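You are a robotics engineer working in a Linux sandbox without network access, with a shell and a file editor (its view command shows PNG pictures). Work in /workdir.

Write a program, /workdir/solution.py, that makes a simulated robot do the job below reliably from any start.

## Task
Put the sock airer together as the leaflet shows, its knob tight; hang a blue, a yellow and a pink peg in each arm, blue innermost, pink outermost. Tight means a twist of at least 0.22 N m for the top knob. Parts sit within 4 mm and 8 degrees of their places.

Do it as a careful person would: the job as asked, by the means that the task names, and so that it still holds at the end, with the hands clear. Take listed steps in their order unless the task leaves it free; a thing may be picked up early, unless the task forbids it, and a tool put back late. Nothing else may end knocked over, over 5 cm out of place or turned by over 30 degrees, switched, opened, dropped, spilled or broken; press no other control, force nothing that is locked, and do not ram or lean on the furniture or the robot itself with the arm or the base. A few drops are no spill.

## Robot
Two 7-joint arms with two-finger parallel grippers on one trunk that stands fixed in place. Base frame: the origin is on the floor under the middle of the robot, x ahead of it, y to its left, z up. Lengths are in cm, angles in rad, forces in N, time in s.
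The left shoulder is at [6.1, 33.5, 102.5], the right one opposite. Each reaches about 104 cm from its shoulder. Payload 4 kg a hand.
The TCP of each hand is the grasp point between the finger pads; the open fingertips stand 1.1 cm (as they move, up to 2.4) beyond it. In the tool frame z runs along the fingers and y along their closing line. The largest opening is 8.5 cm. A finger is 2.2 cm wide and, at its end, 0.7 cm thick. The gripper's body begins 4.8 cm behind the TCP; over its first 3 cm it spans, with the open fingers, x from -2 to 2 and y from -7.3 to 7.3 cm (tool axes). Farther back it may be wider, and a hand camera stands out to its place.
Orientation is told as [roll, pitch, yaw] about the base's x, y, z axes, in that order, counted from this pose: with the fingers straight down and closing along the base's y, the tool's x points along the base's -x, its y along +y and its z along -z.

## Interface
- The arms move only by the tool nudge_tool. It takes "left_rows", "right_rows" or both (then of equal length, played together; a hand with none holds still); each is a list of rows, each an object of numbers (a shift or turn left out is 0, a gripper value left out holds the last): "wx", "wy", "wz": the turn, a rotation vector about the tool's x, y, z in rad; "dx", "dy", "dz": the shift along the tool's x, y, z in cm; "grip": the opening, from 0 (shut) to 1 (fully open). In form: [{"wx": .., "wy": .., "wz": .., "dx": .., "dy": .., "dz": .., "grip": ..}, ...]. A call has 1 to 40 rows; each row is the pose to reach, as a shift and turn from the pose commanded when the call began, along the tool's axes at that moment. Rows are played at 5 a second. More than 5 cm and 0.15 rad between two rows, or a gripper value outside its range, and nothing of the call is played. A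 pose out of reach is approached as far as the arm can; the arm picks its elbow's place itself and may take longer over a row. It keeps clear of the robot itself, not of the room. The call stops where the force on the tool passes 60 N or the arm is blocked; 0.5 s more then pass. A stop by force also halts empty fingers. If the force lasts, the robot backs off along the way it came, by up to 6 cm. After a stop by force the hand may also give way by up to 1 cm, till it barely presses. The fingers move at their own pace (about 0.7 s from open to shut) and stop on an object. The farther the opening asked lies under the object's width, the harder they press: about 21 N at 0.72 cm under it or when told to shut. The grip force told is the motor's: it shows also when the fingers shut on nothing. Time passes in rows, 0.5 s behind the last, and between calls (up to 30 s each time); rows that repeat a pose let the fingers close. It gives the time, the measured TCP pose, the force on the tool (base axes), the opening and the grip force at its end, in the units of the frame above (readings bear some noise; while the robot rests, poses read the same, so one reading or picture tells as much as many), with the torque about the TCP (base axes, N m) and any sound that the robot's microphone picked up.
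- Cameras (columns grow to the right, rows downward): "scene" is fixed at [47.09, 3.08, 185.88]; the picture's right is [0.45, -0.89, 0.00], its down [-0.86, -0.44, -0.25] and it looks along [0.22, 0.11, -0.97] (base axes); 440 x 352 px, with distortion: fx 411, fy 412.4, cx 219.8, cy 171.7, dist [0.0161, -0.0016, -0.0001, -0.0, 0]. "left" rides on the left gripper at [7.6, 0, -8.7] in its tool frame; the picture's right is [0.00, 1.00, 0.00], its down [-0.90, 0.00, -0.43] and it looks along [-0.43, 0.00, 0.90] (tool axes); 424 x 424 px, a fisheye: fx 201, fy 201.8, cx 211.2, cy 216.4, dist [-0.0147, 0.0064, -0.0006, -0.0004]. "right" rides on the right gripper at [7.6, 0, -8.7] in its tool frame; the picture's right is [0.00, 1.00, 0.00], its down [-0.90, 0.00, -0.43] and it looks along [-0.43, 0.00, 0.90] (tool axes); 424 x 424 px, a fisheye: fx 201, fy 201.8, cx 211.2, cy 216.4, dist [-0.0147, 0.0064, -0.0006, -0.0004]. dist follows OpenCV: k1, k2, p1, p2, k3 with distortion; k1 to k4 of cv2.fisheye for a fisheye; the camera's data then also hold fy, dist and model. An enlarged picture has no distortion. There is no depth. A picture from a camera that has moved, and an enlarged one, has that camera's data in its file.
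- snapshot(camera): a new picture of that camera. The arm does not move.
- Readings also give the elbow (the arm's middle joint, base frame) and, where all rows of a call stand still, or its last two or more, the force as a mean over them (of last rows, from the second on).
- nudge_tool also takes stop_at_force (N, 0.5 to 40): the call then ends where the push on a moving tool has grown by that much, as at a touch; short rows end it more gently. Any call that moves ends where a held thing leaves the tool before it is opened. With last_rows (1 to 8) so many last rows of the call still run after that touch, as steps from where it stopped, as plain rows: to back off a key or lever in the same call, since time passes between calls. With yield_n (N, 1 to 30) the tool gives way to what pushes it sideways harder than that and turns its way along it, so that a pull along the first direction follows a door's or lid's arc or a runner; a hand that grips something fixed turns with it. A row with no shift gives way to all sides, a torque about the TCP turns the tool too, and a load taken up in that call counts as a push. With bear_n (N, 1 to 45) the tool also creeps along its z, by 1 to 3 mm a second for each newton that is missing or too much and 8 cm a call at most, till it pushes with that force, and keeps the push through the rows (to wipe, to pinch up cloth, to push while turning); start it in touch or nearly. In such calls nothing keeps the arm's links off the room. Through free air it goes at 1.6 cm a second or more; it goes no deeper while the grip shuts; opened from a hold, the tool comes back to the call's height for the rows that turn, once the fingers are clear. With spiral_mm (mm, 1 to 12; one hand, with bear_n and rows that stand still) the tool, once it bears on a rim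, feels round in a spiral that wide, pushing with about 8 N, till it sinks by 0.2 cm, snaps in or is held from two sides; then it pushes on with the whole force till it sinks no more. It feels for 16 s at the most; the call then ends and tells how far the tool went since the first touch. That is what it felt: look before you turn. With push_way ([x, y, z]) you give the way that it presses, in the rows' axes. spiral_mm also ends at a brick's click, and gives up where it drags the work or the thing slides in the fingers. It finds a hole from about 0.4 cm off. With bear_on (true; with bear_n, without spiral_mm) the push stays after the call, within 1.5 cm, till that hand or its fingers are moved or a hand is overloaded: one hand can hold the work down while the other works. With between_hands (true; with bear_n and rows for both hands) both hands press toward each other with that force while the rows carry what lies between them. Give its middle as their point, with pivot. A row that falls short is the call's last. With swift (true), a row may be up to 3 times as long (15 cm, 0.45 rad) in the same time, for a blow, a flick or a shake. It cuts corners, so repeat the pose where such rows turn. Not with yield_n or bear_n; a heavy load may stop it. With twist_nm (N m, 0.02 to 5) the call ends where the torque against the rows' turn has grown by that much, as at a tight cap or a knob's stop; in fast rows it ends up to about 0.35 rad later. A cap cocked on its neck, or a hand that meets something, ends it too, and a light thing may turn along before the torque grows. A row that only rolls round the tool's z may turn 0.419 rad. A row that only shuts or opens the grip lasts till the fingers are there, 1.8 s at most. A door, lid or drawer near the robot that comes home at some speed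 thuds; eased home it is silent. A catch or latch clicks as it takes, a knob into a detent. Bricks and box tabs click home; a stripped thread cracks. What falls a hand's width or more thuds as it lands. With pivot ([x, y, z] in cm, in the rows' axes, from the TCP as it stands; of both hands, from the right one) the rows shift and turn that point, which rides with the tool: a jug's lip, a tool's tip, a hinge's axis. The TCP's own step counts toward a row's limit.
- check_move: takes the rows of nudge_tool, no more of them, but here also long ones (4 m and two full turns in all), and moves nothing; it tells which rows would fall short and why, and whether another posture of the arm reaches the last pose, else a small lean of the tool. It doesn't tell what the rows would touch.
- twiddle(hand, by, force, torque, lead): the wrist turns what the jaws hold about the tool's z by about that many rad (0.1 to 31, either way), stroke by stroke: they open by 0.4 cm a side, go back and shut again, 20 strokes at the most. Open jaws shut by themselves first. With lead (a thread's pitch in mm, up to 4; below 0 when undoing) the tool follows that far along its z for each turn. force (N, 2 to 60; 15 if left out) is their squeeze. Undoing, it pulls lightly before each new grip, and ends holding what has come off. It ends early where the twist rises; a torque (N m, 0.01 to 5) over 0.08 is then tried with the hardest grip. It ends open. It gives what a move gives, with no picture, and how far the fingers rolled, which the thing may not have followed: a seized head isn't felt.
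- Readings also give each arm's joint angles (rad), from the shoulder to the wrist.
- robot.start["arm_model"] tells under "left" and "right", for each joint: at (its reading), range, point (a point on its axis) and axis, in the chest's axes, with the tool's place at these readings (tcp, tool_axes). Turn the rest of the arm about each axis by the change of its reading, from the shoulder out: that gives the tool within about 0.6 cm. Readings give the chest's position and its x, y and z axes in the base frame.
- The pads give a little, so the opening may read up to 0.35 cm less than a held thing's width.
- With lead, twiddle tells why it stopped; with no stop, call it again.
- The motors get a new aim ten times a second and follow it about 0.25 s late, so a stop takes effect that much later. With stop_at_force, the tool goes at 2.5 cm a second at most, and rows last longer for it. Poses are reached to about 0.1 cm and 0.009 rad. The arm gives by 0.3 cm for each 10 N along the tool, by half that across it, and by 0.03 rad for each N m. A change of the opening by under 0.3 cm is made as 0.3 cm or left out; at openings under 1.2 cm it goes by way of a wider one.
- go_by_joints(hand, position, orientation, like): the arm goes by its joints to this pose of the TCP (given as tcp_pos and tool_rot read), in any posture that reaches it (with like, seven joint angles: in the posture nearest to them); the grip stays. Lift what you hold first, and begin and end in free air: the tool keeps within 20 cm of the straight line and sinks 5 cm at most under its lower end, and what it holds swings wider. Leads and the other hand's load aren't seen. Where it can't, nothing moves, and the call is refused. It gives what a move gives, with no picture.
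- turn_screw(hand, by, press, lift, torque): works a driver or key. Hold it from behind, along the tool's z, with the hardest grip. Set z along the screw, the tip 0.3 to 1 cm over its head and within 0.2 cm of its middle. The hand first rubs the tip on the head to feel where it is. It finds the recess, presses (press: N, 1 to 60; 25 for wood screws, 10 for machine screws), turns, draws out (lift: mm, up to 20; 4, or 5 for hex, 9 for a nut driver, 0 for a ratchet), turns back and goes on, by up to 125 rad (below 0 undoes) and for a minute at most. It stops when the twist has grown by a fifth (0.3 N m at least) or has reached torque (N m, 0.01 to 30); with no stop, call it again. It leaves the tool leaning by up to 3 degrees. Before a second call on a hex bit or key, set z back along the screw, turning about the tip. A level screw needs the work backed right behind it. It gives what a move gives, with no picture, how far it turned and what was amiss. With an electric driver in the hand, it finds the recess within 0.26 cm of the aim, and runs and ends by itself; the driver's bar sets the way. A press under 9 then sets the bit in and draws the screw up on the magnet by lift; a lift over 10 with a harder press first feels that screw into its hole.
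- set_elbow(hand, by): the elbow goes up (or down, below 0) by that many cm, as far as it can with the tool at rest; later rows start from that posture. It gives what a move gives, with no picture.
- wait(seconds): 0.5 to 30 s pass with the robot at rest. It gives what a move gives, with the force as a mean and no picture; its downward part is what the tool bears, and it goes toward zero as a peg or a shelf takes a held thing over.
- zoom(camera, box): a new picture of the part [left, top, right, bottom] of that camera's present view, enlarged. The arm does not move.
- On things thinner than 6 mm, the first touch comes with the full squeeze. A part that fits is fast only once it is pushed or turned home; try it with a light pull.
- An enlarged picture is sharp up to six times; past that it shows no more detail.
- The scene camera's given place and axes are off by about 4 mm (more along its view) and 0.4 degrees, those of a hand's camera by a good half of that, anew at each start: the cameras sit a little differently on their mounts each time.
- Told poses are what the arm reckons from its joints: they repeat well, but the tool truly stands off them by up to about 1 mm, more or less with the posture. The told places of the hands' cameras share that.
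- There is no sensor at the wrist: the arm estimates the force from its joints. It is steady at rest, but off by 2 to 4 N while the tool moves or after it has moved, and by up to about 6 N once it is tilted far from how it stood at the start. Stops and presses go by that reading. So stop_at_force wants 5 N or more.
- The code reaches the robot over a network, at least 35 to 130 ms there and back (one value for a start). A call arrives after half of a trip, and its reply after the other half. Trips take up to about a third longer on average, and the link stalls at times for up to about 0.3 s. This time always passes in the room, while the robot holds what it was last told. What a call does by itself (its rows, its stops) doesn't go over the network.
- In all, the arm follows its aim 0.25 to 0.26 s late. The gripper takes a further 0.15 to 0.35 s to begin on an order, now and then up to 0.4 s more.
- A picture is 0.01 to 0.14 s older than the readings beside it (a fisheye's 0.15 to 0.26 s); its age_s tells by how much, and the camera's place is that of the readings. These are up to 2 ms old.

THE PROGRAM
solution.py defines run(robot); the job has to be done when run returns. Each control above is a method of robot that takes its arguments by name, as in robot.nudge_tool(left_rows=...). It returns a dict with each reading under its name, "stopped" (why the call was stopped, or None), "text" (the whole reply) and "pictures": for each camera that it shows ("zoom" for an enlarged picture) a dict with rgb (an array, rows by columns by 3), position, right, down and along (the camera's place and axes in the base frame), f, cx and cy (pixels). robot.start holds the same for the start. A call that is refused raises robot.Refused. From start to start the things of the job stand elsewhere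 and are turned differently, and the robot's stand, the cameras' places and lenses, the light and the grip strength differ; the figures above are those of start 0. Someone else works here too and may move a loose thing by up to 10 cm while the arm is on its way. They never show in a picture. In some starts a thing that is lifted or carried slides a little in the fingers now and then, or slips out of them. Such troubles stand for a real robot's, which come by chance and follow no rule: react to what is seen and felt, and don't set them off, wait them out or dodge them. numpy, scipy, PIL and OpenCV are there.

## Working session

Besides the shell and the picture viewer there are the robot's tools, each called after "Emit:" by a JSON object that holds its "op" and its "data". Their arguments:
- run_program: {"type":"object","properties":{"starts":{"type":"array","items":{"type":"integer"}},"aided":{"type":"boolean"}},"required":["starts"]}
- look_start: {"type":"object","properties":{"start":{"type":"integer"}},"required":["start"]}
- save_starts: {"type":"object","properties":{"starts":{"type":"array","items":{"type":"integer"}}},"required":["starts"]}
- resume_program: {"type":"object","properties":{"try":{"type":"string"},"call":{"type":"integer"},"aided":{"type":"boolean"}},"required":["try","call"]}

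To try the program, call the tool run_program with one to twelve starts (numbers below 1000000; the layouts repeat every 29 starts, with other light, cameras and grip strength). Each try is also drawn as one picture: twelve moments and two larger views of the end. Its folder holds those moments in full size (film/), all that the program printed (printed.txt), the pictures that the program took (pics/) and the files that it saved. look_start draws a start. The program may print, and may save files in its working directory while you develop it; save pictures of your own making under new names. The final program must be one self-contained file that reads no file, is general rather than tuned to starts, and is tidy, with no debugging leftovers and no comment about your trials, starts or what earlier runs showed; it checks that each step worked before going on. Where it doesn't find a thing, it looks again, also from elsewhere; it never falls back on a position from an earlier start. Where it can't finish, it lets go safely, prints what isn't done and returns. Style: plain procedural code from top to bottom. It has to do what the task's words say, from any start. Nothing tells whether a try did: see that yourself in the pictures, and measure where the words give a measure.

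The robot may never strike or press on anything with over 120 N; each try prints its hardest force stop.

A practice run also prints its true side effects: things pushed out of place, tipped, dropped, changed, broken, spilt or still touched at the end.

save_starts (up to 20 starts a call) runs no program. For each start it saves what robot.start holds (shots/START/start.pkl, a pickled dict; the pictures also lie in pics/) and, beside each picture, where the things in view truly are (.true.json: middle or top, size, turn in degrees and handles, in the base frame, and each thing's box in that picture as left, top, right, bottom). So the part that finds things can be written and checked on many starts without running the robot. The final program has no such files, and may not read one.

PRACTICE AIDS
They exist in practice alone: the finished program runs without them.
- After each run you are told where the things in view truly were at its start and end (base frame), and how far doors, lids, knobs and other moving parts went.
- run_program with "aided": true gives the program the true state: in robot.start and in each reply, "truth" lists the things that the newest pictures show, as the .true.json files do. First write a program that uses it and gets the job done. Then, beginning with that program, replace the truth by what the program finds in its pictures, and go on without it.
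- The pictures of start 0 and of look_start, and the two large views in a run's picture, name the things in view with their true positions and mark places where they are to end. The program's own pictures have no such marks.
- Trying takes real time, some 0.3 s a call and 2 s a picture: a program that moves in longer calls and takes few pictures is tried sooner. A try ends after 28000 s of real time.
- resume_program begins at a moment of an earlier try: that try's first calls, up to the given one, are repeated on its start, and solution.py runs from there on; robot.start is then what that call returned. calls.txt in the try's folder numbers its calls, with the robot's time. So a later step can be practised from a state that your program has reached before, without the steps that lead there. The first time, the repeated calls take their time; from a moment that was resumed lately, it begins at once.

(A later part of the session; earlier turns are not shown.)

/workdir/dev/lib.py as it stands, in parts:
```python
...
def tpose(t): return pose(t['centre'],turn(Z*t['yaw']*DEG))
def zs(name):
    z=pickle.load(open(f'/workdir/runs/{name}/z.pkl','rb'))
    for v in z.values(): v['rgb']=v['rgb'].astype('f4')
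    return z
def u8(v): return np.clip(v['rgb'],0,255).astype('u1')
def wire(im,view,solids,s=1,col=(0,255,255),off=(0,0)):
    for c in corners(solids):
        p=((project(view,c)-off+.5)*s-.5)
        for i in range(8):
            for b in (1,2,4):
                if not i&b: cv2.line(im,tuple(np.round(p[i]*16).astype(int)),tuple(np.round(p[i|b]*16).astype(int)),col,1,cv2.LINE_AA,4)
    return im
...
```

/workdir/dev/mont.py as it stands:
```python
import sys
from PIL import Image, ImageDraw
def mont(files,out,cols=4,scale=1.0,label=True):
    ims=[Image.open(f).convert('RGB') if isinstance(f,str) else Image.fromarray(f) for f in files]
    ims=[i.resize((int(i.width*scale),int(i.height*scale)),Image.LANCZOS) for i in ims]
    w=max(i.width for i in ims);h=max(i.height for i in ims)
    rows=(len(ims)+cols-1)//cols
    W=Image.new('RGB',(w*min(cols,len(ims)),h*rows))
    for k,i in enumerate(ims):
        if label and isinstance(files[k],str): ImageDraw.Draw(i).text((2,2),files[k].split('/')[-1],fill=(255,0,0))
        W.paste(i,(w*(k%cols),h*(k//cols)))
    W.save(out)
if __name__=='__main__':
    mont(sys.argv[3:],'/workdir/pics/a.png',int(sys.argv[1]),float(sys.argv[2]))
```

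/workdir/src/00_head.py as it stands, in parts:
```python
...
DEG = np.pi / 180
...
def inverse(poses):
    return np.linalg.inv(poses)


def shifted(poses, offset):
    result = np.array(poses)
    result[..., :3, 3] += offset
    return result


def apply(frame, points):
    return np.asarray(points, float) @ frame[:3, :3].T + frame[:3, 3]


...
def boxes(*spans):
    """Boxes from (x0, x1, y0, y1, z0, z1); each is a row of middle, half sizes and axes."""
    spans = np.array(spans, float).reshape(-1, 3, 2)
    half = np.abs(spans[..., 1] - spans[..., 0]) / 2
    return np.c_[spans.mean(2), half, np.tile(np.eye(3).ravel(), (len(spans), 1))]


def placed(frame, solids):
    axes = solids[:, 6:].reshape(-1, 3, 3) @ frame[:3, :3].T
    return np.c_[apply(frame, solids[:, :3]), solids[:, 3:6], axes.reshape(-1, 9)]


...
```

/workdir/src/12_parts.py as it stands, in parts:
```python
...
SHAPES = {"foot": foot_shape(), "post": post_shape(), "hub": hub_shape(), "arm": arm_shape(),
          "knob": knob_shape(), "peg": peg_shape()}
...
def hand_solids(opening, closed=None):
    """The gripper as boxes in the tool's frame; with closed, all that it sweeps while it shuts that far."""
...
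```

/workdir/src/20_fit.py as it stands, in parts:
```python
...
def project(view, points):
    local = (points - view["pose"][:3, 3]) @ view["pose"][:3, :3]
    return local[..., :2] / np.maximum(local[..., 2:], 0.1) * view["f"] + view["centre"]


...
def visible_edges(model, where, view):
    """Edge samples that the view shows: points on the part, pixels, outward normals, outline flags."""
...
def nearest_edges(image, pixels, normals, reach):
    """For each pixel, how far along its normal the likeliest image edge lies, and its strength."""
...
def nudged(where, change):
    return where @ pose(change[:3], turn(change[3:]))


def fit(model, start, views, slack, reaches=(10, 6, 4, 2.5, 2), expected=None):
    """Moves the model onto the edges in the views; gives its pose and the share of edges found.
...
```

Emit:
{"op": "run_program", "data": {"starts": [3,6,8,11,13,15,16,17,19,23,27,28], "aided": true}}

```text
start 3: the program ran to its end; ended at 35 s after 46 calls; force stops 0; side effects: none; picture: runs/017_start3/film.png
truly, at the start (base frame, cm): airer foot middle [57.3, -42.4, 74.6], turned 45.0 degrees; square post middle [83.1, -32.7, 81.8], turned -133.0 degrees; square hub middle [44.7, -68.8, 74.0], turned -125.0 degrees; slotted arm middle [70.4, -6.6, 73.0], turned -145.0 degrees; slotted arm middle [78.2, -25.5, 74.0], turned -145.0 degrees; slotted arm middle [24.3, -69.8, 72.9], turned 49.0 degrees; slotted arm middle [35.6, -64.3, 74.7], turned -135.0 degrees; pink airer peg middle [77.0, -5.9, 75.9], turned -133.0 degrees; blue airer peg middle [74.2, -9.0, 75.9], turned -133.0 degrees; yellow airer peg middle [71.3, -12.0, 75.9], turned -133.0 degrees; yellow airer peg middle [68.4, -15.1, 75.9], turned -133.0 degrees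; pink airer peg middle [65.6, -18.2, 75.9], turned -133.0 degrees; blue airer peg middle [62.7, -21.3, 75.9], turned -133.0 degrees; yellow airer peg middle [31.8, -49.6, 75.9], turned -135.0 degrees; pink airer peg middle [28.8, -52.6, 75.9], turned -135.0 degrees; blue airer peg middle [25.9, -55.6, 75.9], turned -135.0 degrees
truly, at the end (base frame, cm): airer foot middle [57.3, -42.4, 74.6], turned 45.0 degrees; square post middle [83.1, -32.7, 81.8], turned -133.0 degrees; square hub middle [44.7, -68.8, 74.0], turned -125.0 degrees; slotted arm middle [70.4, -6.6, 73.0], turned -145.0 degrees; slotted arm middle [78.2, -25.5, 74.0], turned -145.0 degrees; slotted arm middle [24.3, -69.8, 72.9], turned 49.0 degrees; slotted arm middle [35.6, -64.3, 74.7], turned -135.0 degrees; pink airer peg middle [77.0, -5.9, 75.9], turned -133.0 degrees; blue airer peg middle [74.2, -9.0, 75.9], turned -133.0 degrees; yellow airer peg middle [71.3, -12.0, 75.9], turned -133.0 degrees; yellow airer peg middle [68.4, -15.1, 75.9], turned -133.0 degrees; pink airer peg middle [65.6, -18.2, 75.9], turned -133.0 degrees; blue airer peg middle [62.7, -21.3, 75.9], turned -133.0 degrees; yellow airer peg middle [31.8, -49.6, 75.9], turned -135.0 degrees; pink airer peg middle [28.8, -52.6, 75.9], turned -135.0 degrees; blue airer peg middle [25.9, -55.6, 75.9], turned -135.0 degrees

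start 6: the program ran to its end; ended at 33 s after 46 calls; force stops 0; side effects: none; picture: runs/017_start6/film.png
truly, at the start (base frame, cm): airer foot middle [49.3, 53.9, 74.6], turned 78.0 degrees; square post middle [33.0, 82.5, 81.8], turned -40.0 degrees; square hub middle [79.0, 28.6, 74.0], turned -94.0 degrees; slotted arm middle [30.4, 67.4, 73.4], turned -128.0 degrees; slotted arm middle [11.6, 84.7, 72.9], turned 38.0 degrees; slotted arm middle [61.0, 27.4, 74.7], turned 125.0 degrees; slotted arm middle [63.9, 34.4, 74.7], turned -43.0 degrees; pink airer peg middle [6.5, 75.2, 75.9], turned -40.0 degrees; blue airer peg middle [9.7, 72.5, 75.9], turned -40.0 degrees; yellow airer peg middle [12.9, 69.7, 75.9], turned -40.0 degrees; yellow airer peg middle [16.1, 67.0, 75.9], turned -40.0 degrees; pink airer peg middle [19.3, 64.3, 75.9], turned -40.0 degrees; blue airer peg middle [22.5, 61.6, 75.9], turned -40.0 degrees; yellow airer peg middle [49.4, 30.1, 75.9], turned -43.0 degrees; pink airer peg middle [52.5, 27.3, 75.9], turned -43.0 degrees; blue airer peg middle [55.6, 24.4, 75.9], turned -43.0 degrees
truly, at the end (base frame, cm): airer foot middle [49.3, 53.9, 74.6], turned 78.0 degrees; square post middle [33.0, 82.5, 81.8], turned -40.0 degrees; square hub middle [79.0, 28.6, 74.0], turned -94.0 degrees; slotted arm middle [30.4, 67.4, 73.4], turned -128.0 degrees; slotted arm middle [11.6, 84.7, 72.9], turned 38.0 degrees; slotted arm middle [61.0, 27.4, 74.7], turned 125.0 degrees; slotted arm middle [63.9, 34.4, 74.7], turned -43.0 degrees; pink airer peg middle [6.5, 75.2, 75.9], turned -40.0 degrees; blue airer peg middle [9.7, 72.5, 75.9], turned -40.0 degrees; yellow airer peg middle [12.9, 69.7, 75.9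], turned -40.0 degrees; yellow airer peg middle [16.1, 67.0, 75.9], turned -40.0 degrees; pink airer peg middle [19.3, 64.3, 75.9], turned -40.0 degrees; blue airer peg middle [22.5, 61.6, 75.9], turned -40.0 degrees; yellow airer peg middle [49.4, 30.1, 75.9], turned -43.0 degrees; pink airer peg middle [52.5, 27.3, 75.9], turned -43.0 degrees; blue airer peg middle [55.6, 24.4, 75.9], turned -43.0 degrees

start 8: the program ran to its end; ended at 35 s after 46 calls; force stops 0; side effects: none; picture: runs/017_start8/film.png
truly, at the start (base frame, cm): airer foot middle [72.3, 11.8, 74.6], turned 129.0 degrees; square post middle [80.2, 41.7, 81.8], turned -86.0 degrees; square hub middle [74.8, -31.0, 74.0], turned 16.0 degrees; slotted arm middle [69.5, 40.3, 74.3], turned 169.0 degrees; slotted arm middle [70.0, 32.2, 73.0], turned -142.0 degrees; slotted arm middle [64.4, -21.0, 74.0], turned -92.0 degrees; slotted arm middle [83.5, -16.6, 72.9], turned 178.0 degrees; pink airer peg middle [56.5, 55.6, 75.9], turned -86.0 degrees; blue airer peg middle [56.7, 51.4, 75.9], turned -86.0 degrees; yellow airer peg middle [57.0, 47.2, 75.9], turned -86.0 degrees; yellow airer peg middle [57.3, 43.0, 75.9], turned -86.0 degrees; pink airer peg middle [57.6, 38.8, 75.9], turned -86.0 degrees; blue airer peg middle [57.9, 34.6, 75.9], turned -86.0 degrees; yellow airer peg middle [60.1, -8.5, 75.9], turned -92.0 degrees; pink airer peg middle [60.0, -12.7, 75.9], turned -92.0 degrees; blue airer peg middle [59.9, -16.9, 75.9], turned -92.0 degrees
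truly, at the end (base frame, cm): airer foot middle [72.3, 11.8, 74.6], turned 129.0 degrees; square post middle [80.2, 41.7, 81.8], turned -86.0 degrees; square hub middle [74.8, -31.0, 74.0], turned 16.0 degrees; slotted arm middle [69.5, 40.3, 74.3], turned 169.0 degrees; slotted arm middle [70.0, 32.2, 73.0], turned -142.0 degrees; slotted arm middle [64.4, -21.0, 74.0], turned -92.0 degrees; slotted arm middle [83.5, -16.6, 72.9], turned 178.0 degrees; pink airer peg middle [56.5, 55.6, 75.9], turned -86.0 degrees; blue airer peg middle [56.7, 51.4, 75.9], turned -86.0 degrees; yellow airer peg middle [57.0, 47.2, 75.9], turned -86.0 degrees; yellow airer peg middle [57.3, 43.0, 75.9], turned -86.0 degrees; pink airer peg middle [57.6, 38.8, 75.9], turned -86.0 degrees; blue airer peg middle [57.9, 34.6, 75.9], turned -86.0 degrees; yellow airer peg middle [60.1, -8.5, 75.9], turned -92.0 degrees; pink airer peg middle [60.0, -12.7, 75.9], turned -92.0 degrees; blue airer peg middle [59.9, -16.9, 75.9], turned -92.0 degrees

start 11: the program ran to its end; ended at 39 s after 46 calls; force stops 0; side effects: none; picture: runs/017_start11/film.png
truly, at the start (base frame, cm): airer foot middle [74.1, 7.6, 74.6], turned -128.0 degrees; square post middle [82.2, 37.4, 81.8], turned -93.0 degrees; square hub middle [70.6, -32.2, 73.9], turned 121.0 degrees; slotted arm middle [55.1, 29.4, 72.5], turned -87.0 degrees; slotted arm middle [73.6, 39.9, 74.2], turned -67.0 degrees; slotted arm middle [63.5, -15.8, 74.7], turned -90.0 degrees; slotted arm middle [69.0, -15.8, 74.7], turned -90.0 degrees; pink airer peg middle [60.4, 54.2, 75.9], turned -93.0 degrees; blue airer peg middle [60.2, 50.0, 75.9], turned -93.0 degrees; yellow airer peg middle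 [59.9, 45.8, 75.9], turned -93.0 degrees; yellow airer peg middle [59.7, 41.6, 75.9], turned -93.0 degrees; pink airer peg middle [59.4, 37.4, 75.9], turned -93.0 degrees; blue airer peg middle [59.2, 33.2, 75.9], turned -93.0 degrees; yellow airer peg middle [56.0, -8.1, 75.9], turned -90.0 degrees; pink airer peg middle [56.0, -12.3, 75.9], turned -90.0 degrees; blue airer peg middle [56.0, -16.5, 75.9], turned -90.0 degrees
truly, at the end (base frame, cm): airer foot middle [74.1, 7.6, 74.6], turned -128.0 degrees; square post middle [82.2, 37.4, 81.8], turned -93.0 degrees; square hub middle [70.6, -32.2, 73.9], turned 121.0 degrees; slotted arm middle [55.1, 29.4, 72.5], turned -87.0 degrees; slotted arm middle [73.6, 39.9, 74.2], turned -67.0 degrees; slotted arm middle [63.5, -15.8, 74.7], turned -90.0 degrees; slotted arm middle [69.0, -15.8, 74.7], turned -90.0 degrees; pink airer peg middle [60.4, 54.2, 75.9], turned -93.0 degrees; blue airer peg middle [60.2, 50.0, 75.9], turned -93.0 degrees; yellow airer peg middle [59.9, 45.8, 75.9], turned -93.0 degrees; yellow airer peg middle [59.7, 41.6, 75.9], turned -93.0 degrees; pink airer peg middle [59.4, 37.4, 75.9], turned -93.0 degrees; blue airer peg middle [59.2, 33.2, 75.9], turned -93.0 degrees; yellow airer peg middle [56.0, -8.1, 75.9], turned -90.0 degrees; pink airer peg middle [56.0, -12.3, 75.9], turned -90.0 degrees; blue airer peg middle [56.0, -16.5, 75.9], turned -90.0 degrees

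start 13: the program ran to its end; ended at 77 s after 67 calls; force stops 0; side effects: none; picture: runs/017_start13/film.png
truly, at the start (base frame, cm): airer foot middle [76.4, 11.4, 74.6], turned -24.0 degrees; square post middle [82.0, 43.6, 81.8], turned -89.0 degrees; square hub middle [80.8, -7.5, 74.0], turned -80.0 degrees; slotted arm middle [72.3, 55.4, 74.7], turned 141.0 degrees; slotted arm middle [73.9, 34.0, 73.0], turned -114.0 degrees; slotted arm middle [64.3, -17.9, 73.9], turned -111.0 degrees; slotted arm middle [76.2, -12.1, 74.3], turned -92.0 degrees; pink airer peg middle [59.2, 58.9, 75.9], turned -89.0 degrees; blue airer peg middle [59.2, 54.7, 75.9], turned -89.0 degrees; yellow airer peg middle [59.3, 50.5, 75.9], turned -89.0 degrees; yellow airer peg middle [59.3, 46.3, 75.9], turned -89.0 degrees; pink airer peg middle [59.4, 42.1, 75.9], turned -89.0 degrees; blue airer peg middle [59.4, 37.9, 75.9], turned -89.0 degrees; yellow airer peg middle [58.1, -3.0, 75.9], turned -90.0 degrees; pink airer peg middle [58.1, -7.2, 75.9], turned -90.0 degrees; blue airer peg middle [58.1, -11.4, 75.9], turned -90.0 degrees
truly, at the end (base frame, cm): airer foot middle [76.4, 11.4, 74.6], turned -24.0 degrees; square post middle [82.0, 43.6, 81.8], turned -89.0 degrees; square hub middle [80.8, -7.5, 74.0], turned -80.0 degrees; slotted arm middle [72.3, 55.4, 74.7], turned 141.0 degrees; slotted arm middle [73.9, 34.0, 73.0], turned -114.0 degrees; slotted arm middle [64.3, -17.9, 73.9], turned -111.0 degrees; slotted arm middle [76.2, -12.1, 74.3], turned -92.0 degrees; pink airer peg middle [59.2, 58.9, 75.9], turned -89.0 degrees; blue airer peg middle [59.2, 54.7, 75.9], turned -89.0 degrees; yellow airer peg middle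 [59.3, 50.5, 75.9], turned -89.0 degrees; yellow airer peg middle [59.3, 46.3, 75.9], turned -89.0 degrees; pink airer peg middle [59.4, 42.1, 75.9], turned -89.0 degrees; blue airer peg middle [59.4, 37.9, 75.9], turned -89.0 degrees; yellow airer peg middle [58.1, -3.0, 75.9], turned -90.0 degrees; pink airer peg middle [58.1, -7.2, 75.9], turned -90.0 degrees; blue airer peg middle [58.1, -11.4, 75.9], turned -90.0 degrees

start 15: the program ran to its end; ended at 73 s after 67 calls; force stops 0; side effects: none; picture: runs/017_start15/film.png
truly, at the start (base frame, cm): airer foot middle [76.2, 23.2, 74.6], turned 135.0 degrees; square post middle [85.2, 46.4, 81.8], turned -95.0 degrees; square hub middle [86.6, -0.7, 74.0], turned 3.0 degrees; slotted arm middle [75.0, 43.1, 73.4], turned -2.0 degrees; slotted arm middle [71.8, 55.8, 73.8], turned -13.0 degrees; slotted arm middle [70.1, -7.2, 74.7], turned 86.0 degrees; slotted arm middle [81.5, -19.7, 73.4], turned -174.0 degrees; pink airer peg middle [63.9, 63.7, 75.9], turned -95.0 degrees; blue airer peg middle [63.5, 59.5, 75.9], turned -95.0 degrees; yellow airer peg middle [63.2, 55.3, 75.9], turned -95.0 degrees; yellow airer peg middle [62.8, 51.1, 75.9], turned -95.0 degrees; pink airer peg middle [62.5, 47.0, 75.9], turned -95.0 degrees; blue airer peg middle [62.2, 42.8, 75.9], turned -95.0 degrees; yellow airer peg middle [64.5, 2.3, 75.9], turned -93.0 degrees; pink airer peg middle [64.3, -1.9, 75.9], turned -93.0 degrees; blue airer peg middle [64.1, -6.1, 75.9], turned -93.0 degrees
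truly, at the end (base frame, cm): airer foot middle [76.2, 23.2, 74.6], turned 135.0 degrees; square post middle [85.2, 46.4, 81.8], turned -95.0 degrees; square hub middle [86.6, -0.7, 74.0], turned 3.0 degrees; slotted arm middle [75.0, 43.1, 73.4], turned -2.0 degrees; slotted arm middle [71.8, 55.8, 73.8], turned -13.0 degrees; slotted arm middle [70.1, -7.2, 74.7], turned 86.0 degrees; slotted arm middle [81.5, -19.7, 73.4], turned -174.0 degrees; pink airer peg middle [63.9, 63.7, 75.9], turned -95.0 degrees; blue airer peg middle [63.5, 59.5, 75.9], turned -95.0 degrees; yellow airer peg middle [63.2, 55.3, 75.9], turned -95.0 degrees; yellow airer peg middle [62.8, 51.1, 75.9], turned -95.0 degrees; pink airer peg middle [62.5, 47.0, 75.9], turned -95.0 degrees; blue airer peg middle [62.2, 42.8, 75.9], turned -95.0 degrees; yellow airer peg middle [64.5, 2.3, 75.9], turned -93.0 degrees; pink airer peg middle [64.3, -1.9, 75.9], turned -93.0 degrees; blue airer peg middle [64.1, -6.1, 75.9], turned -93.0 degrees

start 16: the program ran to its end; ended at 39 s after 46 calls; force stops 0; side effects: none; picture: runs/017_start16/film.png
truly, at the start (base frame, cm): airer foot middle [76.3, 10.9, 74.6], turned -148.0 degrees; square post middle [81.2, 41.5, 81.8], turned -88.0 degrees; square hub middle [80.2, -12.0, 74.0], turned -83.0 degrees; slotted arm middle [69.6, 33.5, 73.0], turned -148.0 degrees; slotted arm middle [68.5, 54.1, 74.2], turned 105.0 degrees; slotted arm middle [62.5, -23.6, 74.0], turned 95.0 degrees; slotted arm middle [70.3, -14.7, 74.7], turned -93.0 degrees; pink airer peg middle [58.0, 56.3, 75.9], turned -88.0 degrees; blue airer peg middle [58.2, 52.1, 75.9], turned -88.0 degrees; yellow airer peg middle [58.3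, 47.9, 75.9], turned -88.0 degrees; yellow airer peg middle [58.4, 43.7, 75.9], turned -88.0 degrees; pink airer peg middle [58.5, 39.5, 75.9], turned -88.0 degrees; blue airer peg middle [58.7, 35.3, 75.9], turned -88.0 degrees; yellow airer peg middle [57.8, -6.2, 75.9], turned -93.0 degrees; pink airer peg middle [57.6, -10.4, 75.9], turned -93.0 degrees; blue airer peg middle [57.3, -14.6, 75.9], turned -93.0 degrees
truly, at the end (base frame, cm): airer foot middle [76.3, 10.9, 74.6], turned -148.0 degrees; square post middle [81.2, 41.5, 81.8], turned -88.0 degrees; square hub middle [80.2, -12.0, 74.0], turned -83.0 degrees; slotted arm middle [69.6, 33.5, 73.0], turned -148.0 degrees; slotted arm middle [68.5, 54.1, 74.2], turned 105.0 degrees; slotted arm middle [62.5, -23.6, 74.0], turned 95.0 degrees; slotted arm middle [70.3, -14.7, 74.7], turned -93.0 degrees; pink airer peg middle [58.0, 56.3, 75.9], turned -88.0 degrees; blue airer peg middle [58.2, 52.1, 75.9], turned -88.0 degrees; yellow airer peg middle [58.3, 47.9, 75.9], turned -88.0 degrees; yellow airer peg middle [58.4, 43.7, 75.9], turned -88.0 degrees; pink airer peg middle [58.5, 39.5, 75.9], turned -88.0 degrees; blue airer peg middle [58.7, 35.3, 75.9], turned -88.0 degrees; yellow airer peg middle [57.8, -6.2, 75.9], turned -93.0 degrees; pink airer peg middle [57.6, -10.4, 75.9], turned -93.0 degrees; blue airer peg middle [57.3, -14.6, 75.9], turned -93.0 degrees

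start 17: the program ran to its end; ended at 37 s after 46 calls; force stops 0; side effects: none; picture: runs/017_start17/film.png
truly, at the start (base frame, cm): airer foot middle [65.1, 19.0, 74.6], turned -49.0 degrees; square post middle [85.0, 46.1, 81.8], turned -81.0 degrees; square hub middle [80.6, -8.0, 74.0], turned -81.0 degrees; slotted arm middle [68.7, 51.3, 74.7], turned -81.0 degrees; slotted arm middle [74.2, 52.2, 74.7], turned -81.0 degrees; slotted arm middle [65.4, -11.1, 74.7], turned -91.0 degrees; slotted arm middle [71.1, -24.9, 73.3], turned -40.0 degrees; pink airer peg middle [60.1, 57.7, 75.9], turned -81.0 degrees; blue airer peg middle [60.8, 53.5, 75.9], turned -81.0 degrees; yellow airer peg middle [61.5, 49.4, 75.9], turned -81.0 degrees; yellow airer peg middle [62.1, 45.2, 75.9], turned -81.0 degrees; pink airer peg middle [62.8, 41.1, 75.9], turned -81.0 degrees; blue airer peg middle [63.5, 37.0, 75.9], turned -81.0 degrees; yellow airer peg middle [58.0, -3.3, 75.9], turned -91.0 degrees; pink airer peg middle [58.0, -7.5, 75.9], turned -91.0 degrees; blue airer peg middle [57.9, -11.7, 75.9], turned -91.0 degrees
truly, at the end (base frame, cm): airer foot middle [65.1, 19.0, 74.6], turned -49.0 degrees; square post middle [85.0, 46.1, 81.8], turned -81.0 degrees; square hub middle [80.6, -8.0, 74.0], turned -81.0 degrees; slotted arm middle [68.7, 51.3, 74.7], turned -81.0 degrees; slotted arm middle [74.2, 52.2, 74.7], turned -81.0 degrees; slotted arm middle [65.4, -11.1, 74.7], turned -91.0 degrees; slotted arm middle [71.1, -24.9, 73.3], turned -40.0 degrees; pink airer peg middle [60.1, 57.7, 75.9], turned -81.0 degrees; blue airer peg middle [60.8, 53.5, 75.9], turned -81.0 degrees; yellow airer peg middle [61.5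, 49.4, 75.9], turned -81.0 degrees; yellow airer peg middle [62.1, 45.2, 75.9], turned -81.0 degrees; pink airer peg middle [62.8, 41.1, 75.9], turned -81.0 degrees; blue airer peg middle [63.5, 37.0, 75.9], turned -81.0 degrees; yellow airer peg middle [58.0, -3.3, 75.9], turned -91.0 degrees; pink airer peg middle [58.0, -7.5, 75.9], turned -91.0 degrees; blue airer peg middle [57.9, -11.7, 75.9], turned -91.0 degrees

start 19: the program ran to its end; ended at 32 s after 46 calls; force stops 0; side effects: none; picture: runs/017_start19/film.png
truly, at the start (base frame, cm): airer foot middle [44.7, 53.9, 74.6], turned -75.0 degrees; square post middle [36.1, 77.7, 81.8], turned -45.0 degrees; square hub middle [74.0, 41.1, 74.0], turned -37.0 degrees; slotted arm middle [19.9, 72.3, 74.7], turned -45.0 degrees; slotted arm middle [23.8, 76.3, 74.7], turned -45.0 degrees; slotted arm middle [55.8, 16.7, 73.4], turned 135.0 degrees; slotted arm middle [74.3, 29.1, 74.6], turned 155.0 degrees; pink airer peg middle [9.2, 72.4, 75.9], turned -45.0 degrees; blue airer peg middle [12.2, 69.5, 75.9], turned -45.0 degrees; yellow airer peg middle [15.2, 66.5, 75.9], turned -45.0 degrees; yellow airer peg middle [18.1, 63.6, 75.9], turned -45.0 degrees; pink airer peg middle [21.1, 60.6, 75.9], turned -45.0 degrees; blue airer peg middle [24.1, 57.7, 75.9], turned -45.0 degrees; yellow airer peg middle [54.3, 28.9, 75.9], turned -47.0 degrees; pink airer peg middle [57.2, 25.8, 75.9], turned -47.0 degrees; blue airer peg middle [60.1, 22.8, 75.9], turned -47.0 degrees
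truly, at the end (base frame, cm): airer foot middle [44.7, 53.9, 74.6], turned -75.0 degrees; square post middle [36.1, 77.7, 81.8], turned -45.0 degrees; square hub middle [74.0, 41.1, 74.0], turned -37.0 degrees; slotted arm middle [19.9, 72.3, 74.7], turned -45.0 degrees; slotted arm middle [23.8, 76.3, 74.7], turned -45.0 degrees; slotted arm middle [55.8, 16.7, 73.4], turned 135.0 degrees; slotted arm middle [74.3, 29.1, 74.6], turned 155.0 degrees; pink airer peg middle [9.2, 72.4, 75.9], turned -45.0 degrees; blue airer peg middle [12.2, 69.5, 75.9], turned -45.0 degrees; yellow airer peg middle [15.2, 66.5, 75.9], turned -45.0 degrees; yellow airer peg middle [18.1, 63.6, 75.9], turned -45.0 degrees; pink airer peg middle [21.1, 60.6, 75.9], turned -45.0 degrees; blue airer peg middle [24.1, 57.7, 75.9], turned -45.0 degrees; yellow airer peg middle [54.3, 28.9, 75.9], turned -47.0 degrees; pink airer peg middle [57.2, 25.8, 75.9], turned -47.0 degrees; blue airer peg middle [60.1, 22.8, 75.9], turned -47.0 degrees

start 23: the program ran to its end; ended at 38 s after 46 calls; force stops 0; side effects: none; picture: runs/017_start23/film.png
truly, at the start (base frame, cm): airer foot middle [63.3, 13.4, 74.6], turned 101.0 degrees; square post middle [78.9, 36.8, 81.8], turned -99.0 degrees; square hub middle [81.0, -13.1, 74.0], turned -81.0 degrees; slotted arm middle [60.3, 38.5, 74.3], turned 93.0 degrees; slotted arm middle [66.1, 58.0, 73.3], turned 71.0 degrees; slotted arm middle [65.7, -16.1, 74.7], turned -91.0 degrees; slotted arm middle [72.0, -21.5, 74.3], turned -94.0 degrees; pink airer peg middle [58.8, 55.5, 75.9], turned -99.0 degrees; blue airer peg middle [58.2, 51.3, 75.9], turned -99.0 degrees; yellow airer peg middle [57.5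, 47.2, 75.9], turned -99.0 degrees; yellow airer peg middle [56.9, 43.0, 75.9], turned -99.0 degrees; pink airer peg middle [56.3, 38.9, 75.9], turned -99.0 degrees; blue airer peg middle [55.7, 34.7, 75.9], turned -99.0 degrees; yellow airer peg middle [58.3, -8.2, 75.9], turned -91.0 degrees; pink airer peg middle [58.3, -12.4, 75.9], turned -91.0 degrees; blue airer peg middle [58.2, -16.6, 75.9], turned -91.0 degrees
truly, at the end (base frame, cm): airer foot middle [63.3, 13.4, 74.6], turned 101.0 degrees; square post middle [78.9, 36.8, 81.8], turned -99.0 degrees; square hub middle [81.0, -13.1, 74.0], turned -81.0 degrees; slotted arm middle [60.3, 38.5, 74.3], turned 93.0 degrees; slotted arm middle [66.1, 58.0, 73.3], turned 71.0 degrees; slotted arm middle [65.7, -16.1, 74.7], turned -91.0 degrees; slotted arm middle [72.0, -21.5, 74.3], turned -94.0 degrees; pink airer peg middle [58.8, 55.5, 75.9], turned -99.0 degrees; blue airer peg middle [58.2, 51.3, 75.9], turned -99.0 degrees; yellow airer peg middle [57.5, 47.2, 75.9], turned -99.0 degrees; yellow airer peg middle [56.9, 43.0, 75.9], turned -99.0 degrees; pink airer peg middle [56.3, 38.9, 75.9], turned -99.0 degrees; blue airer peg middle [55.7, 34.7, 75.9], turned -99.0 degrees; yellow airer peg middle [58.3, -8.2, 75.9], turned -91.0 degrees; pink airer peg middle [58.3, -12.4, 75.9], turned -91.0 degrees; blue airer peg middle [58.2, -16.6, 75.9], turned -91.0 degrees

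start 27: the program ran to its end; ended at 73 s after 67 calls; force stops 0; side effects: none; picture: runs/017_start27/film.png
truly, at the start (base frame, cm): airer foot middle [63.6, -50.3, 74.6], turned 50.0 degrees; square post middle [80.1, -34.2, 81.8], turned -135.0 degrees; square hub middle [44.9, -66.3, 74.0], turned -37.0 degrees; slotted arm middle [85.6, -13.4, 72.9], turned -65.0 degrees; slotted arm middle [67.7, -32.6, 72.9], turned -3.0 degrees; slotted arm middle [33.7, -61.1, 74.7], turned -137.0 degrees; slotted arm middle [33.3, -73.6, 74.3], turned 32.0 degrees; pink airer peg middle [75.0, -7.1, 75.9], turned -135.0 degrees; blue airer peg middle [72.1, -10.1, 75.9], turned -135.0 degrees; yellow airer peg middle [69.1, -13.1, 75.9], turned -135.0 degrees; yellow airer peg middle [66.1, -16.1, 75.9], turned -135.0 degrees; pink airer peg middle [63.1, -19.0, 75.9], turned -135.0 degrees; blue airer peg middle [60.2, -22.0, 75.9], turned -135.0 degrees; yellow airer peg middle [34.2, -50.4, 75.9], turned -137.0 degrees; pink airer peg middle [31.1, -53.3, 75.9], turned -137.0 degrees; blue airer peg middle [28.0, -56.1, 75.9], turned -137.0 degrees
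truly, at the end (base frame, cm): airer foot middle [63.6, -50.3, 74.6], turned 50.0 degrees; square post middle [80.1, -34.2, 81.8], turned -135.0 degrees; square hub middle [44.9, -66.3, 74.0], turned -37.0 degrees; slotted arm middle [85.6, -13.4, 72.9], turned -65.0 degrees; slotted arm middle [67.7, -32.6, 72.9], turned -3.0 degrees; slotted arm middle [33.7, -61.1, 74.7], turned -137.0 degrees; slotted arm middle [33.3, -73.6, 74.3], turned 32.0 degrees; pink airer peg middle [75.0, -7.1, 75.9], turned -135.0 degrees; blue airer peg middle [72.1, -10.1, 75.9], turned -135.0 degrees; yellow airer peg middle [69.1, -13.1, 75.9], turned -135.0 degrees; yellow airer peg middle [66.1, -16.1, 75.9], turned -135.0 degrees; pink airer peg middle [63.1, -19.0, 75.9], turned -135.0 degrees; blue airer peg middle [60.2, -22.0, 75.9], turned -135.0 degrees; yellow airer peg middle [34.2, -50.4, 75.9], turned -137.0 degrees; pink airer peg middle [31.1, -53.3, 75.9], turned -137.0 degrees; blue airer peg middle [28.0, -56.1, 75.9], turned -137.0 degrees

start 28: the program ran to its end; ended at 79 s after 67 calls; force stops 0; side effects: none; picture: runs/017_start28/film.png
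truly, at the start (base frame, cm): airer foot middle [73.8, 9.8, 74.6], turned -119.0 degrees; square post middle [85.8, 37.5, 81.8], turned -90.0 degrees; square hub middle [86.4, -11.0, 74.0], turned -76.0 degrees; slotted arm middle [58.4, 30.2, 72.9], turned 79.0 degrees; slotted arm middle [79.0, 32.0, 73.0], turned -94.0 degrees; slotted arm middle [68.0, -22.5, 73.4], turned -85.0 degrees; slotted arm middle [91.4, -24.5, 73.1], turned 51.0 degrees; pink airer peg middle [63.1, 53.0, 75.9], turned -90.0 degrees; blue airer peg middle [63.1, 48.8, 75.9], turned -90.0 degrees; yellow airer peg middle [63.1, 44.6, 75.9], turned -90.0 degrees; yellow airer peg middle [63.1, 40.4, 75.9], turned -90.0 degrees; pink airer peg middle [63.1, 36.2, 75.9], turned -90.0 degrees; blue airer peg middle [63.1, 32.0, 75.9], turned -90.0 degrees; yellow airer peg middle [63.5, -8.1, 75.9], turned -86.0 degrees; pink airer peg middle [63.8, -12.3, 75.9], turned -86.0 degrees; blue airer peg middle [64.1, -16.5, 75.9], turned -86.0 degrees
truly, at the end (base frame, cm): airer foot middle [73.8, 9.8, 74.6], turned -119.0 degrees; square post middle [85.8, 37.5, 81.8], turned -90.0 degrees; square hub middle [86.4, -11.0, 74.0], turned -76.0 degrees; slotted arm middle [58.4, 30.2, 72.9], turned 79.0 degrees; slotted arm middle [79.0, 32.0, 73.0], turned -94.0 degrees; slotted arm middle [68.0, -22.5, 73.4], turned -85.0 degrees; slotted arm middle [91.4, -24.5, 73.1], turned 51.0 degrees; pink airer peg middle [63.1, 53.0, 75.9], turned -90.0 degrees; blue airer peg middle [63.1, 48.8, 75.9], turned -90.0 degrees; yellow airer peg middle [63.1, 44.6, 75.9], turned -90.0 degrees; yellow airer peg middle [63.1, 40.4, 75.9], turned -90.0 degrees; pink airer peg middle [63.1, 36.2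, 75.9], turned -90.0 degrees; blue airer peg middle [63.1, 32.0, 75.9], turned -90.0 degrees; yellow airer peg middle [63.5, -8.1, 75.9], turned -86.0 degrees; pink airer peg middle [63.8, -12.3, 75.9], turned -86.0 degrees; blue airer peg middle [64.1, -16.5, 75.9], turned -86.0 degrees
```

```bash
cd /workdir; cat runs/017*/printed.txt; cat > dev/cal.py <<'E'
from lib import *
from scipy.optimize import least_squares
np.random.seed(0)
res={}
for s in (13,15,27,28):
    z=zs(f'017_start{s}'); t=z['scene']['truth'][0]; T0=shifted(tpose(t),-2.6*Z)
    vs=[z[f'cal{k}'] for k in range(9)]; h=vs[0]['camera']; obs=[]
    for v in vs:
        v['blockers']=placed(v['tool'][h],hand_solids(8.5))
        T,sup=max((fit(SHAPES['foot'],nudged(T0,np.r_[np.random.randn(3)*.25,0,0,0]),[v],[1,1,1,.02,.02,.05],(16,10,6,4,2.5,2)) for k in range(8)),key=lambda r:r[1])
        P,px,n,o=visible_edges(SHAPES['foot'],T,v); off,st=nearest_edges(v['rgb'],px,n,2)
        k=(st>.3)
        obs.append((P[k],px[k]+off[k,None]*n[k],n[k])); print('   ',T[:3,3]-T0[:3,3],round(sup,2),end='')
    def r(x):
        return np.concatenate([((project({**v,'pose':nudged(v['pose'],x[:6])},apply(nudged(T0,x[6:12]),P))-px)*n).sum(1) for v,(P,px,n) in zip(vs,obs)])
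    o=least_squares(r,np.zeros(12),loss='soft_l1'); print('\n',s,h,o.x[:3],o.x[3:6]/DEG,o.x[6:9],o.x[9:]/DEG,np.median(abs(o.fun)))
    res[s]=(h,o.x[:6])
pickle.dump(res,open('/tmp/cal.pkl','wb'))
o=[]
for s,(h,x) in res.items():
    v=zs(f'017_start{s}')['fingers_'+h]; v['pose']=nudged(v['pose'],x)
    im=cv2.resize((255*(u8(v)/255.)**.6).astype('u1'),None,fx=2,fy=2,interpolation=cv2.INTER_CUBIC)
    wire(im,v,placed(v['tool'][h],boxes((-1.1,1.1,4.26,4.96,-2.65,1.1),(-1.1,1.1,-4.26,-4.96,-2.65,1.1))),2)
    o.append(im[130:])
mont(o,'pics/a.png',2,1)
E
python3 dev/cal.py
```

```text
Traceback (most recent call last):
  File "/workdir/dev/cal.py", line 11, in <module>
    P,px,n,o=visible_edges(SHAPES['foot'],T,v); off,st=nearest_edges(v['rgb'],px,n,2)
                                                       ~~~~~~~~~~~~~^^^^^^^^^^^^^^^^^
  File "/workdir/src/20_fit.py", line 46, in nearest_edges
    profile = sum(sample(image, line + k * aside) for k in (-2, 0, 2)) / 3
              ~~~^^^^^^^^^^^^^^^^^^^^^^^^^^^^^^^^^^^^^^^^^^^^^^^^^^^^^
  File "/workdir/src/20_fit.py", line 46, in <genexpr>
    profile = sum(sample(image, line + k * aside) for k in (-2, 0, 2)) / 3
                  ~~~~~~^^^^^^^^^^^^^^^^^^^^^^^^^
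  File "/workdir/src/20_fit.py", line 10, in sample
    return cv2.remap(image, pixels[..., 0], pixels[..., 1], cv2.INTER_LINEAR, borderMode=cv2.BORDER_REPLICATE)
           ~~~~~~~~~^^^^^^^^^^^^^^^^^^^^^^^^^^^^^^^^^^^^^^^^^^^^^^^^^^^^^^^^^^^^^^^^^^^^^^^^^^^^^^^^^^^^^^^^^^
cv2.error: OpenCV(4.12.0) /io/opencv/modules/imgproc/src/imgwarp.cpp:1703: error: (-215:Assertion failed) !_map1.empty() in function 'remap'
```

View /workdir/pics/a.png

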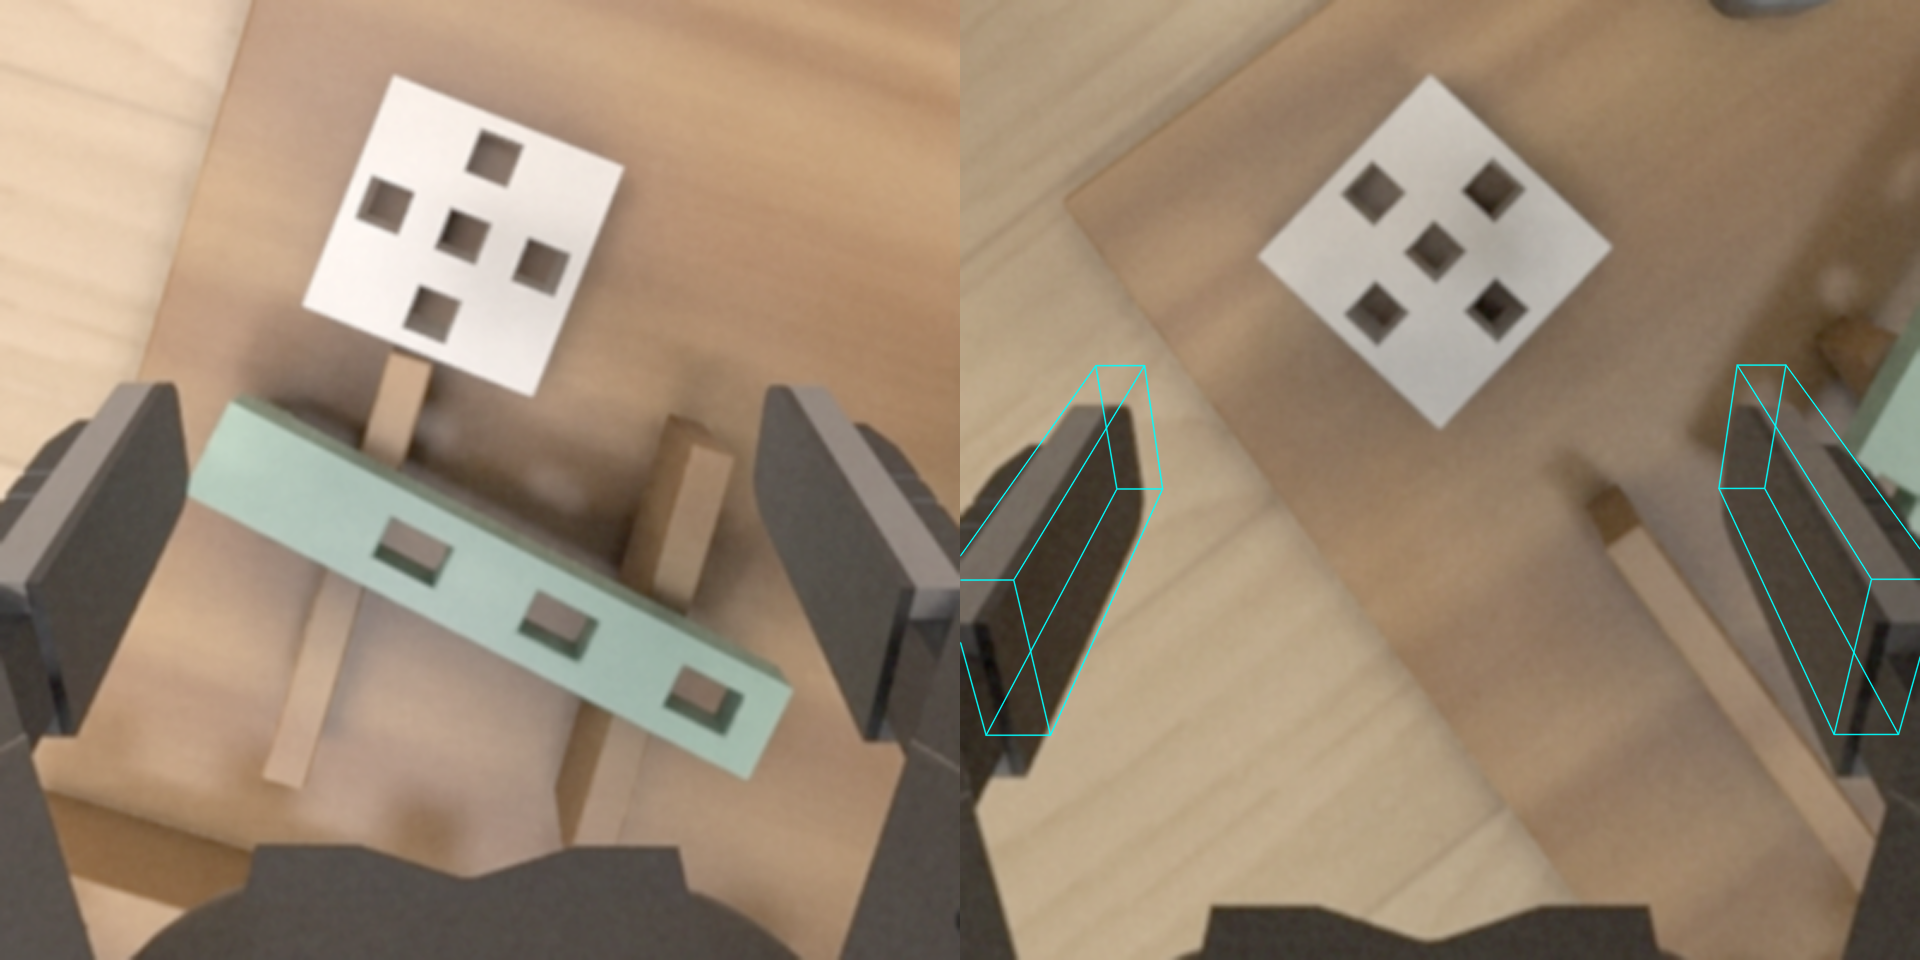

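```bash
cd /workdir && sed -i 's/hand_solids(8.5))/hand_solids(8.5)[:8])/' dev/cal.py && python3 dev/cal.py
```

```text
    [ 0.278  0.026 -0.384] 0.96    [ 0.254  0.02  -0.343] 0.94    [ 0.065  0.035 -0.421] 0.89    [ 0.184 -0.19  -0.368] 0.9    [ 0.222 -0.166 -0.442] 0.93    [ 0.328 -0.134 -0.246] 0.93    [ 0.329 -0.017 -0.259] 0.95    [ 0.158  0.022 -0.386] 0.93    [ 0.008  0.058 -0.409] 0.95
 13 left [0.076 0.045 3.045] [-0.185  0.143  0.094] [ 0.136 -0.008 -3.367] [ 0.053  0.093 -0.9  ] 0.6085595060647127
    [ 0.259  0.123 -0.3  ] 0.96    [ 0.218  0.164 -0.251] 0.91    [-0.103  0.069 -0.39 ] 0.88    [ 0.223 -0.221 -0.267] 0.86    [ 0.243 -0.172 -0.276] 0.89    [ 0.361 -0.041 -0.136] 0.91    [ 0.295  0.163 -0.182] 0.93    [ 0.159  0.159 -0.293] 0.86    [-0.145  0.165 -0.351] 0.9
 15 left [ 0.155  0.065 -2.883] [-0.213  0.172  0.037] [-0.06  -0.041  2.644] [-0.194 -0.241  0.215] 0.775547234774006
    [-0.126  0.168  0.037] 0.96    [-0.184  0.158  0.042] 0.95    [-0.152 -0.142  0.053] 0.88    [0.119 0.105 0.128] 0.89    [0.148 0.102 0.104] 0.92    [-0.034  0.209  0.101] 0.93    [-0.183  0.147 -0.001] 0.94    [-0.174  0.149  0.1  ] 0.92    [-0.177 -0.124  0.079] 0.94
 27 right [ 0.047 -0.201  1.302] [-0.046  0.145 -0.03 ] [-0.009  0.028 -1.237] [-0.083 -0.056 -0.562] 0.33710794106767117
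    [-0.014  0.039 -0.021] 0.96    [-0.018  0.012  0.016] 0.96    [-0.114 -0.032 -0.039] 0.88    [ 0.026 -0.14   0.038] 0.88    [ 0.062 -0.136 -0.017] 0.91    [-0.012 -0.084  0.046] 0.92    [-0.055  0.016  0.013] 0.96    [ 0.02   0.018 -0.024] 0.93    [-0.095  0.003 -0.028] 0.95
 28 left [-0.043  0.033 -0.177] [ 0.091  0.24  -0.374] [ 0.045 -0.008  0.143] [ 0.073 -0.131  0.021] 0.306829448221164
```

```bash
cd /workdir && python3 - <<'E'
s=open('dev/cal.py').read()
s=s.replace("nudged(v['pose'],x[:6])","cor(v,x[:6])").replace("nudged(v['pose'],x)","cor(v,x)").replace("res={}","res={}\ndef cor(v,x): T=v['tool'][v['camera']]; return nudged(T,x)@inverse(T)@v['pose']").replace("; print('   ',T[:3,3]-T0[:3,3],round(sup,2),end='')","")
open('dev/cal.py','w').write(s)
E
python3 dev/cal.py
```

```text
 13 left [-0.075  0.073 -0.372] [-0.11  -0.022 -0.397] [ 0.039 -0.018 -0.039] [-0.119  0.002 -0.31 ] 0.28448830880787007

 15 left [-0.115  0.192 -0.328] [ 0.002  0.035 -0.108] [ 0.005  0.007 -0.009] [-0.169 -0.059  0.042] 0.3696469567314874

 27 right [0.192 0.082 0.072] [-0.089 -0.143 -0.259] [-0.014  0.028  0.02 ] [-0.052  0.026 -0.497] 0.2963374581327347

 28 left [-0.038  0.061  0.093] [-0.175  0.135  0.747] [ 0.05   0.021 -0.101] [ 0.029  0.14  -1.115] 0.3004178747986027
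```

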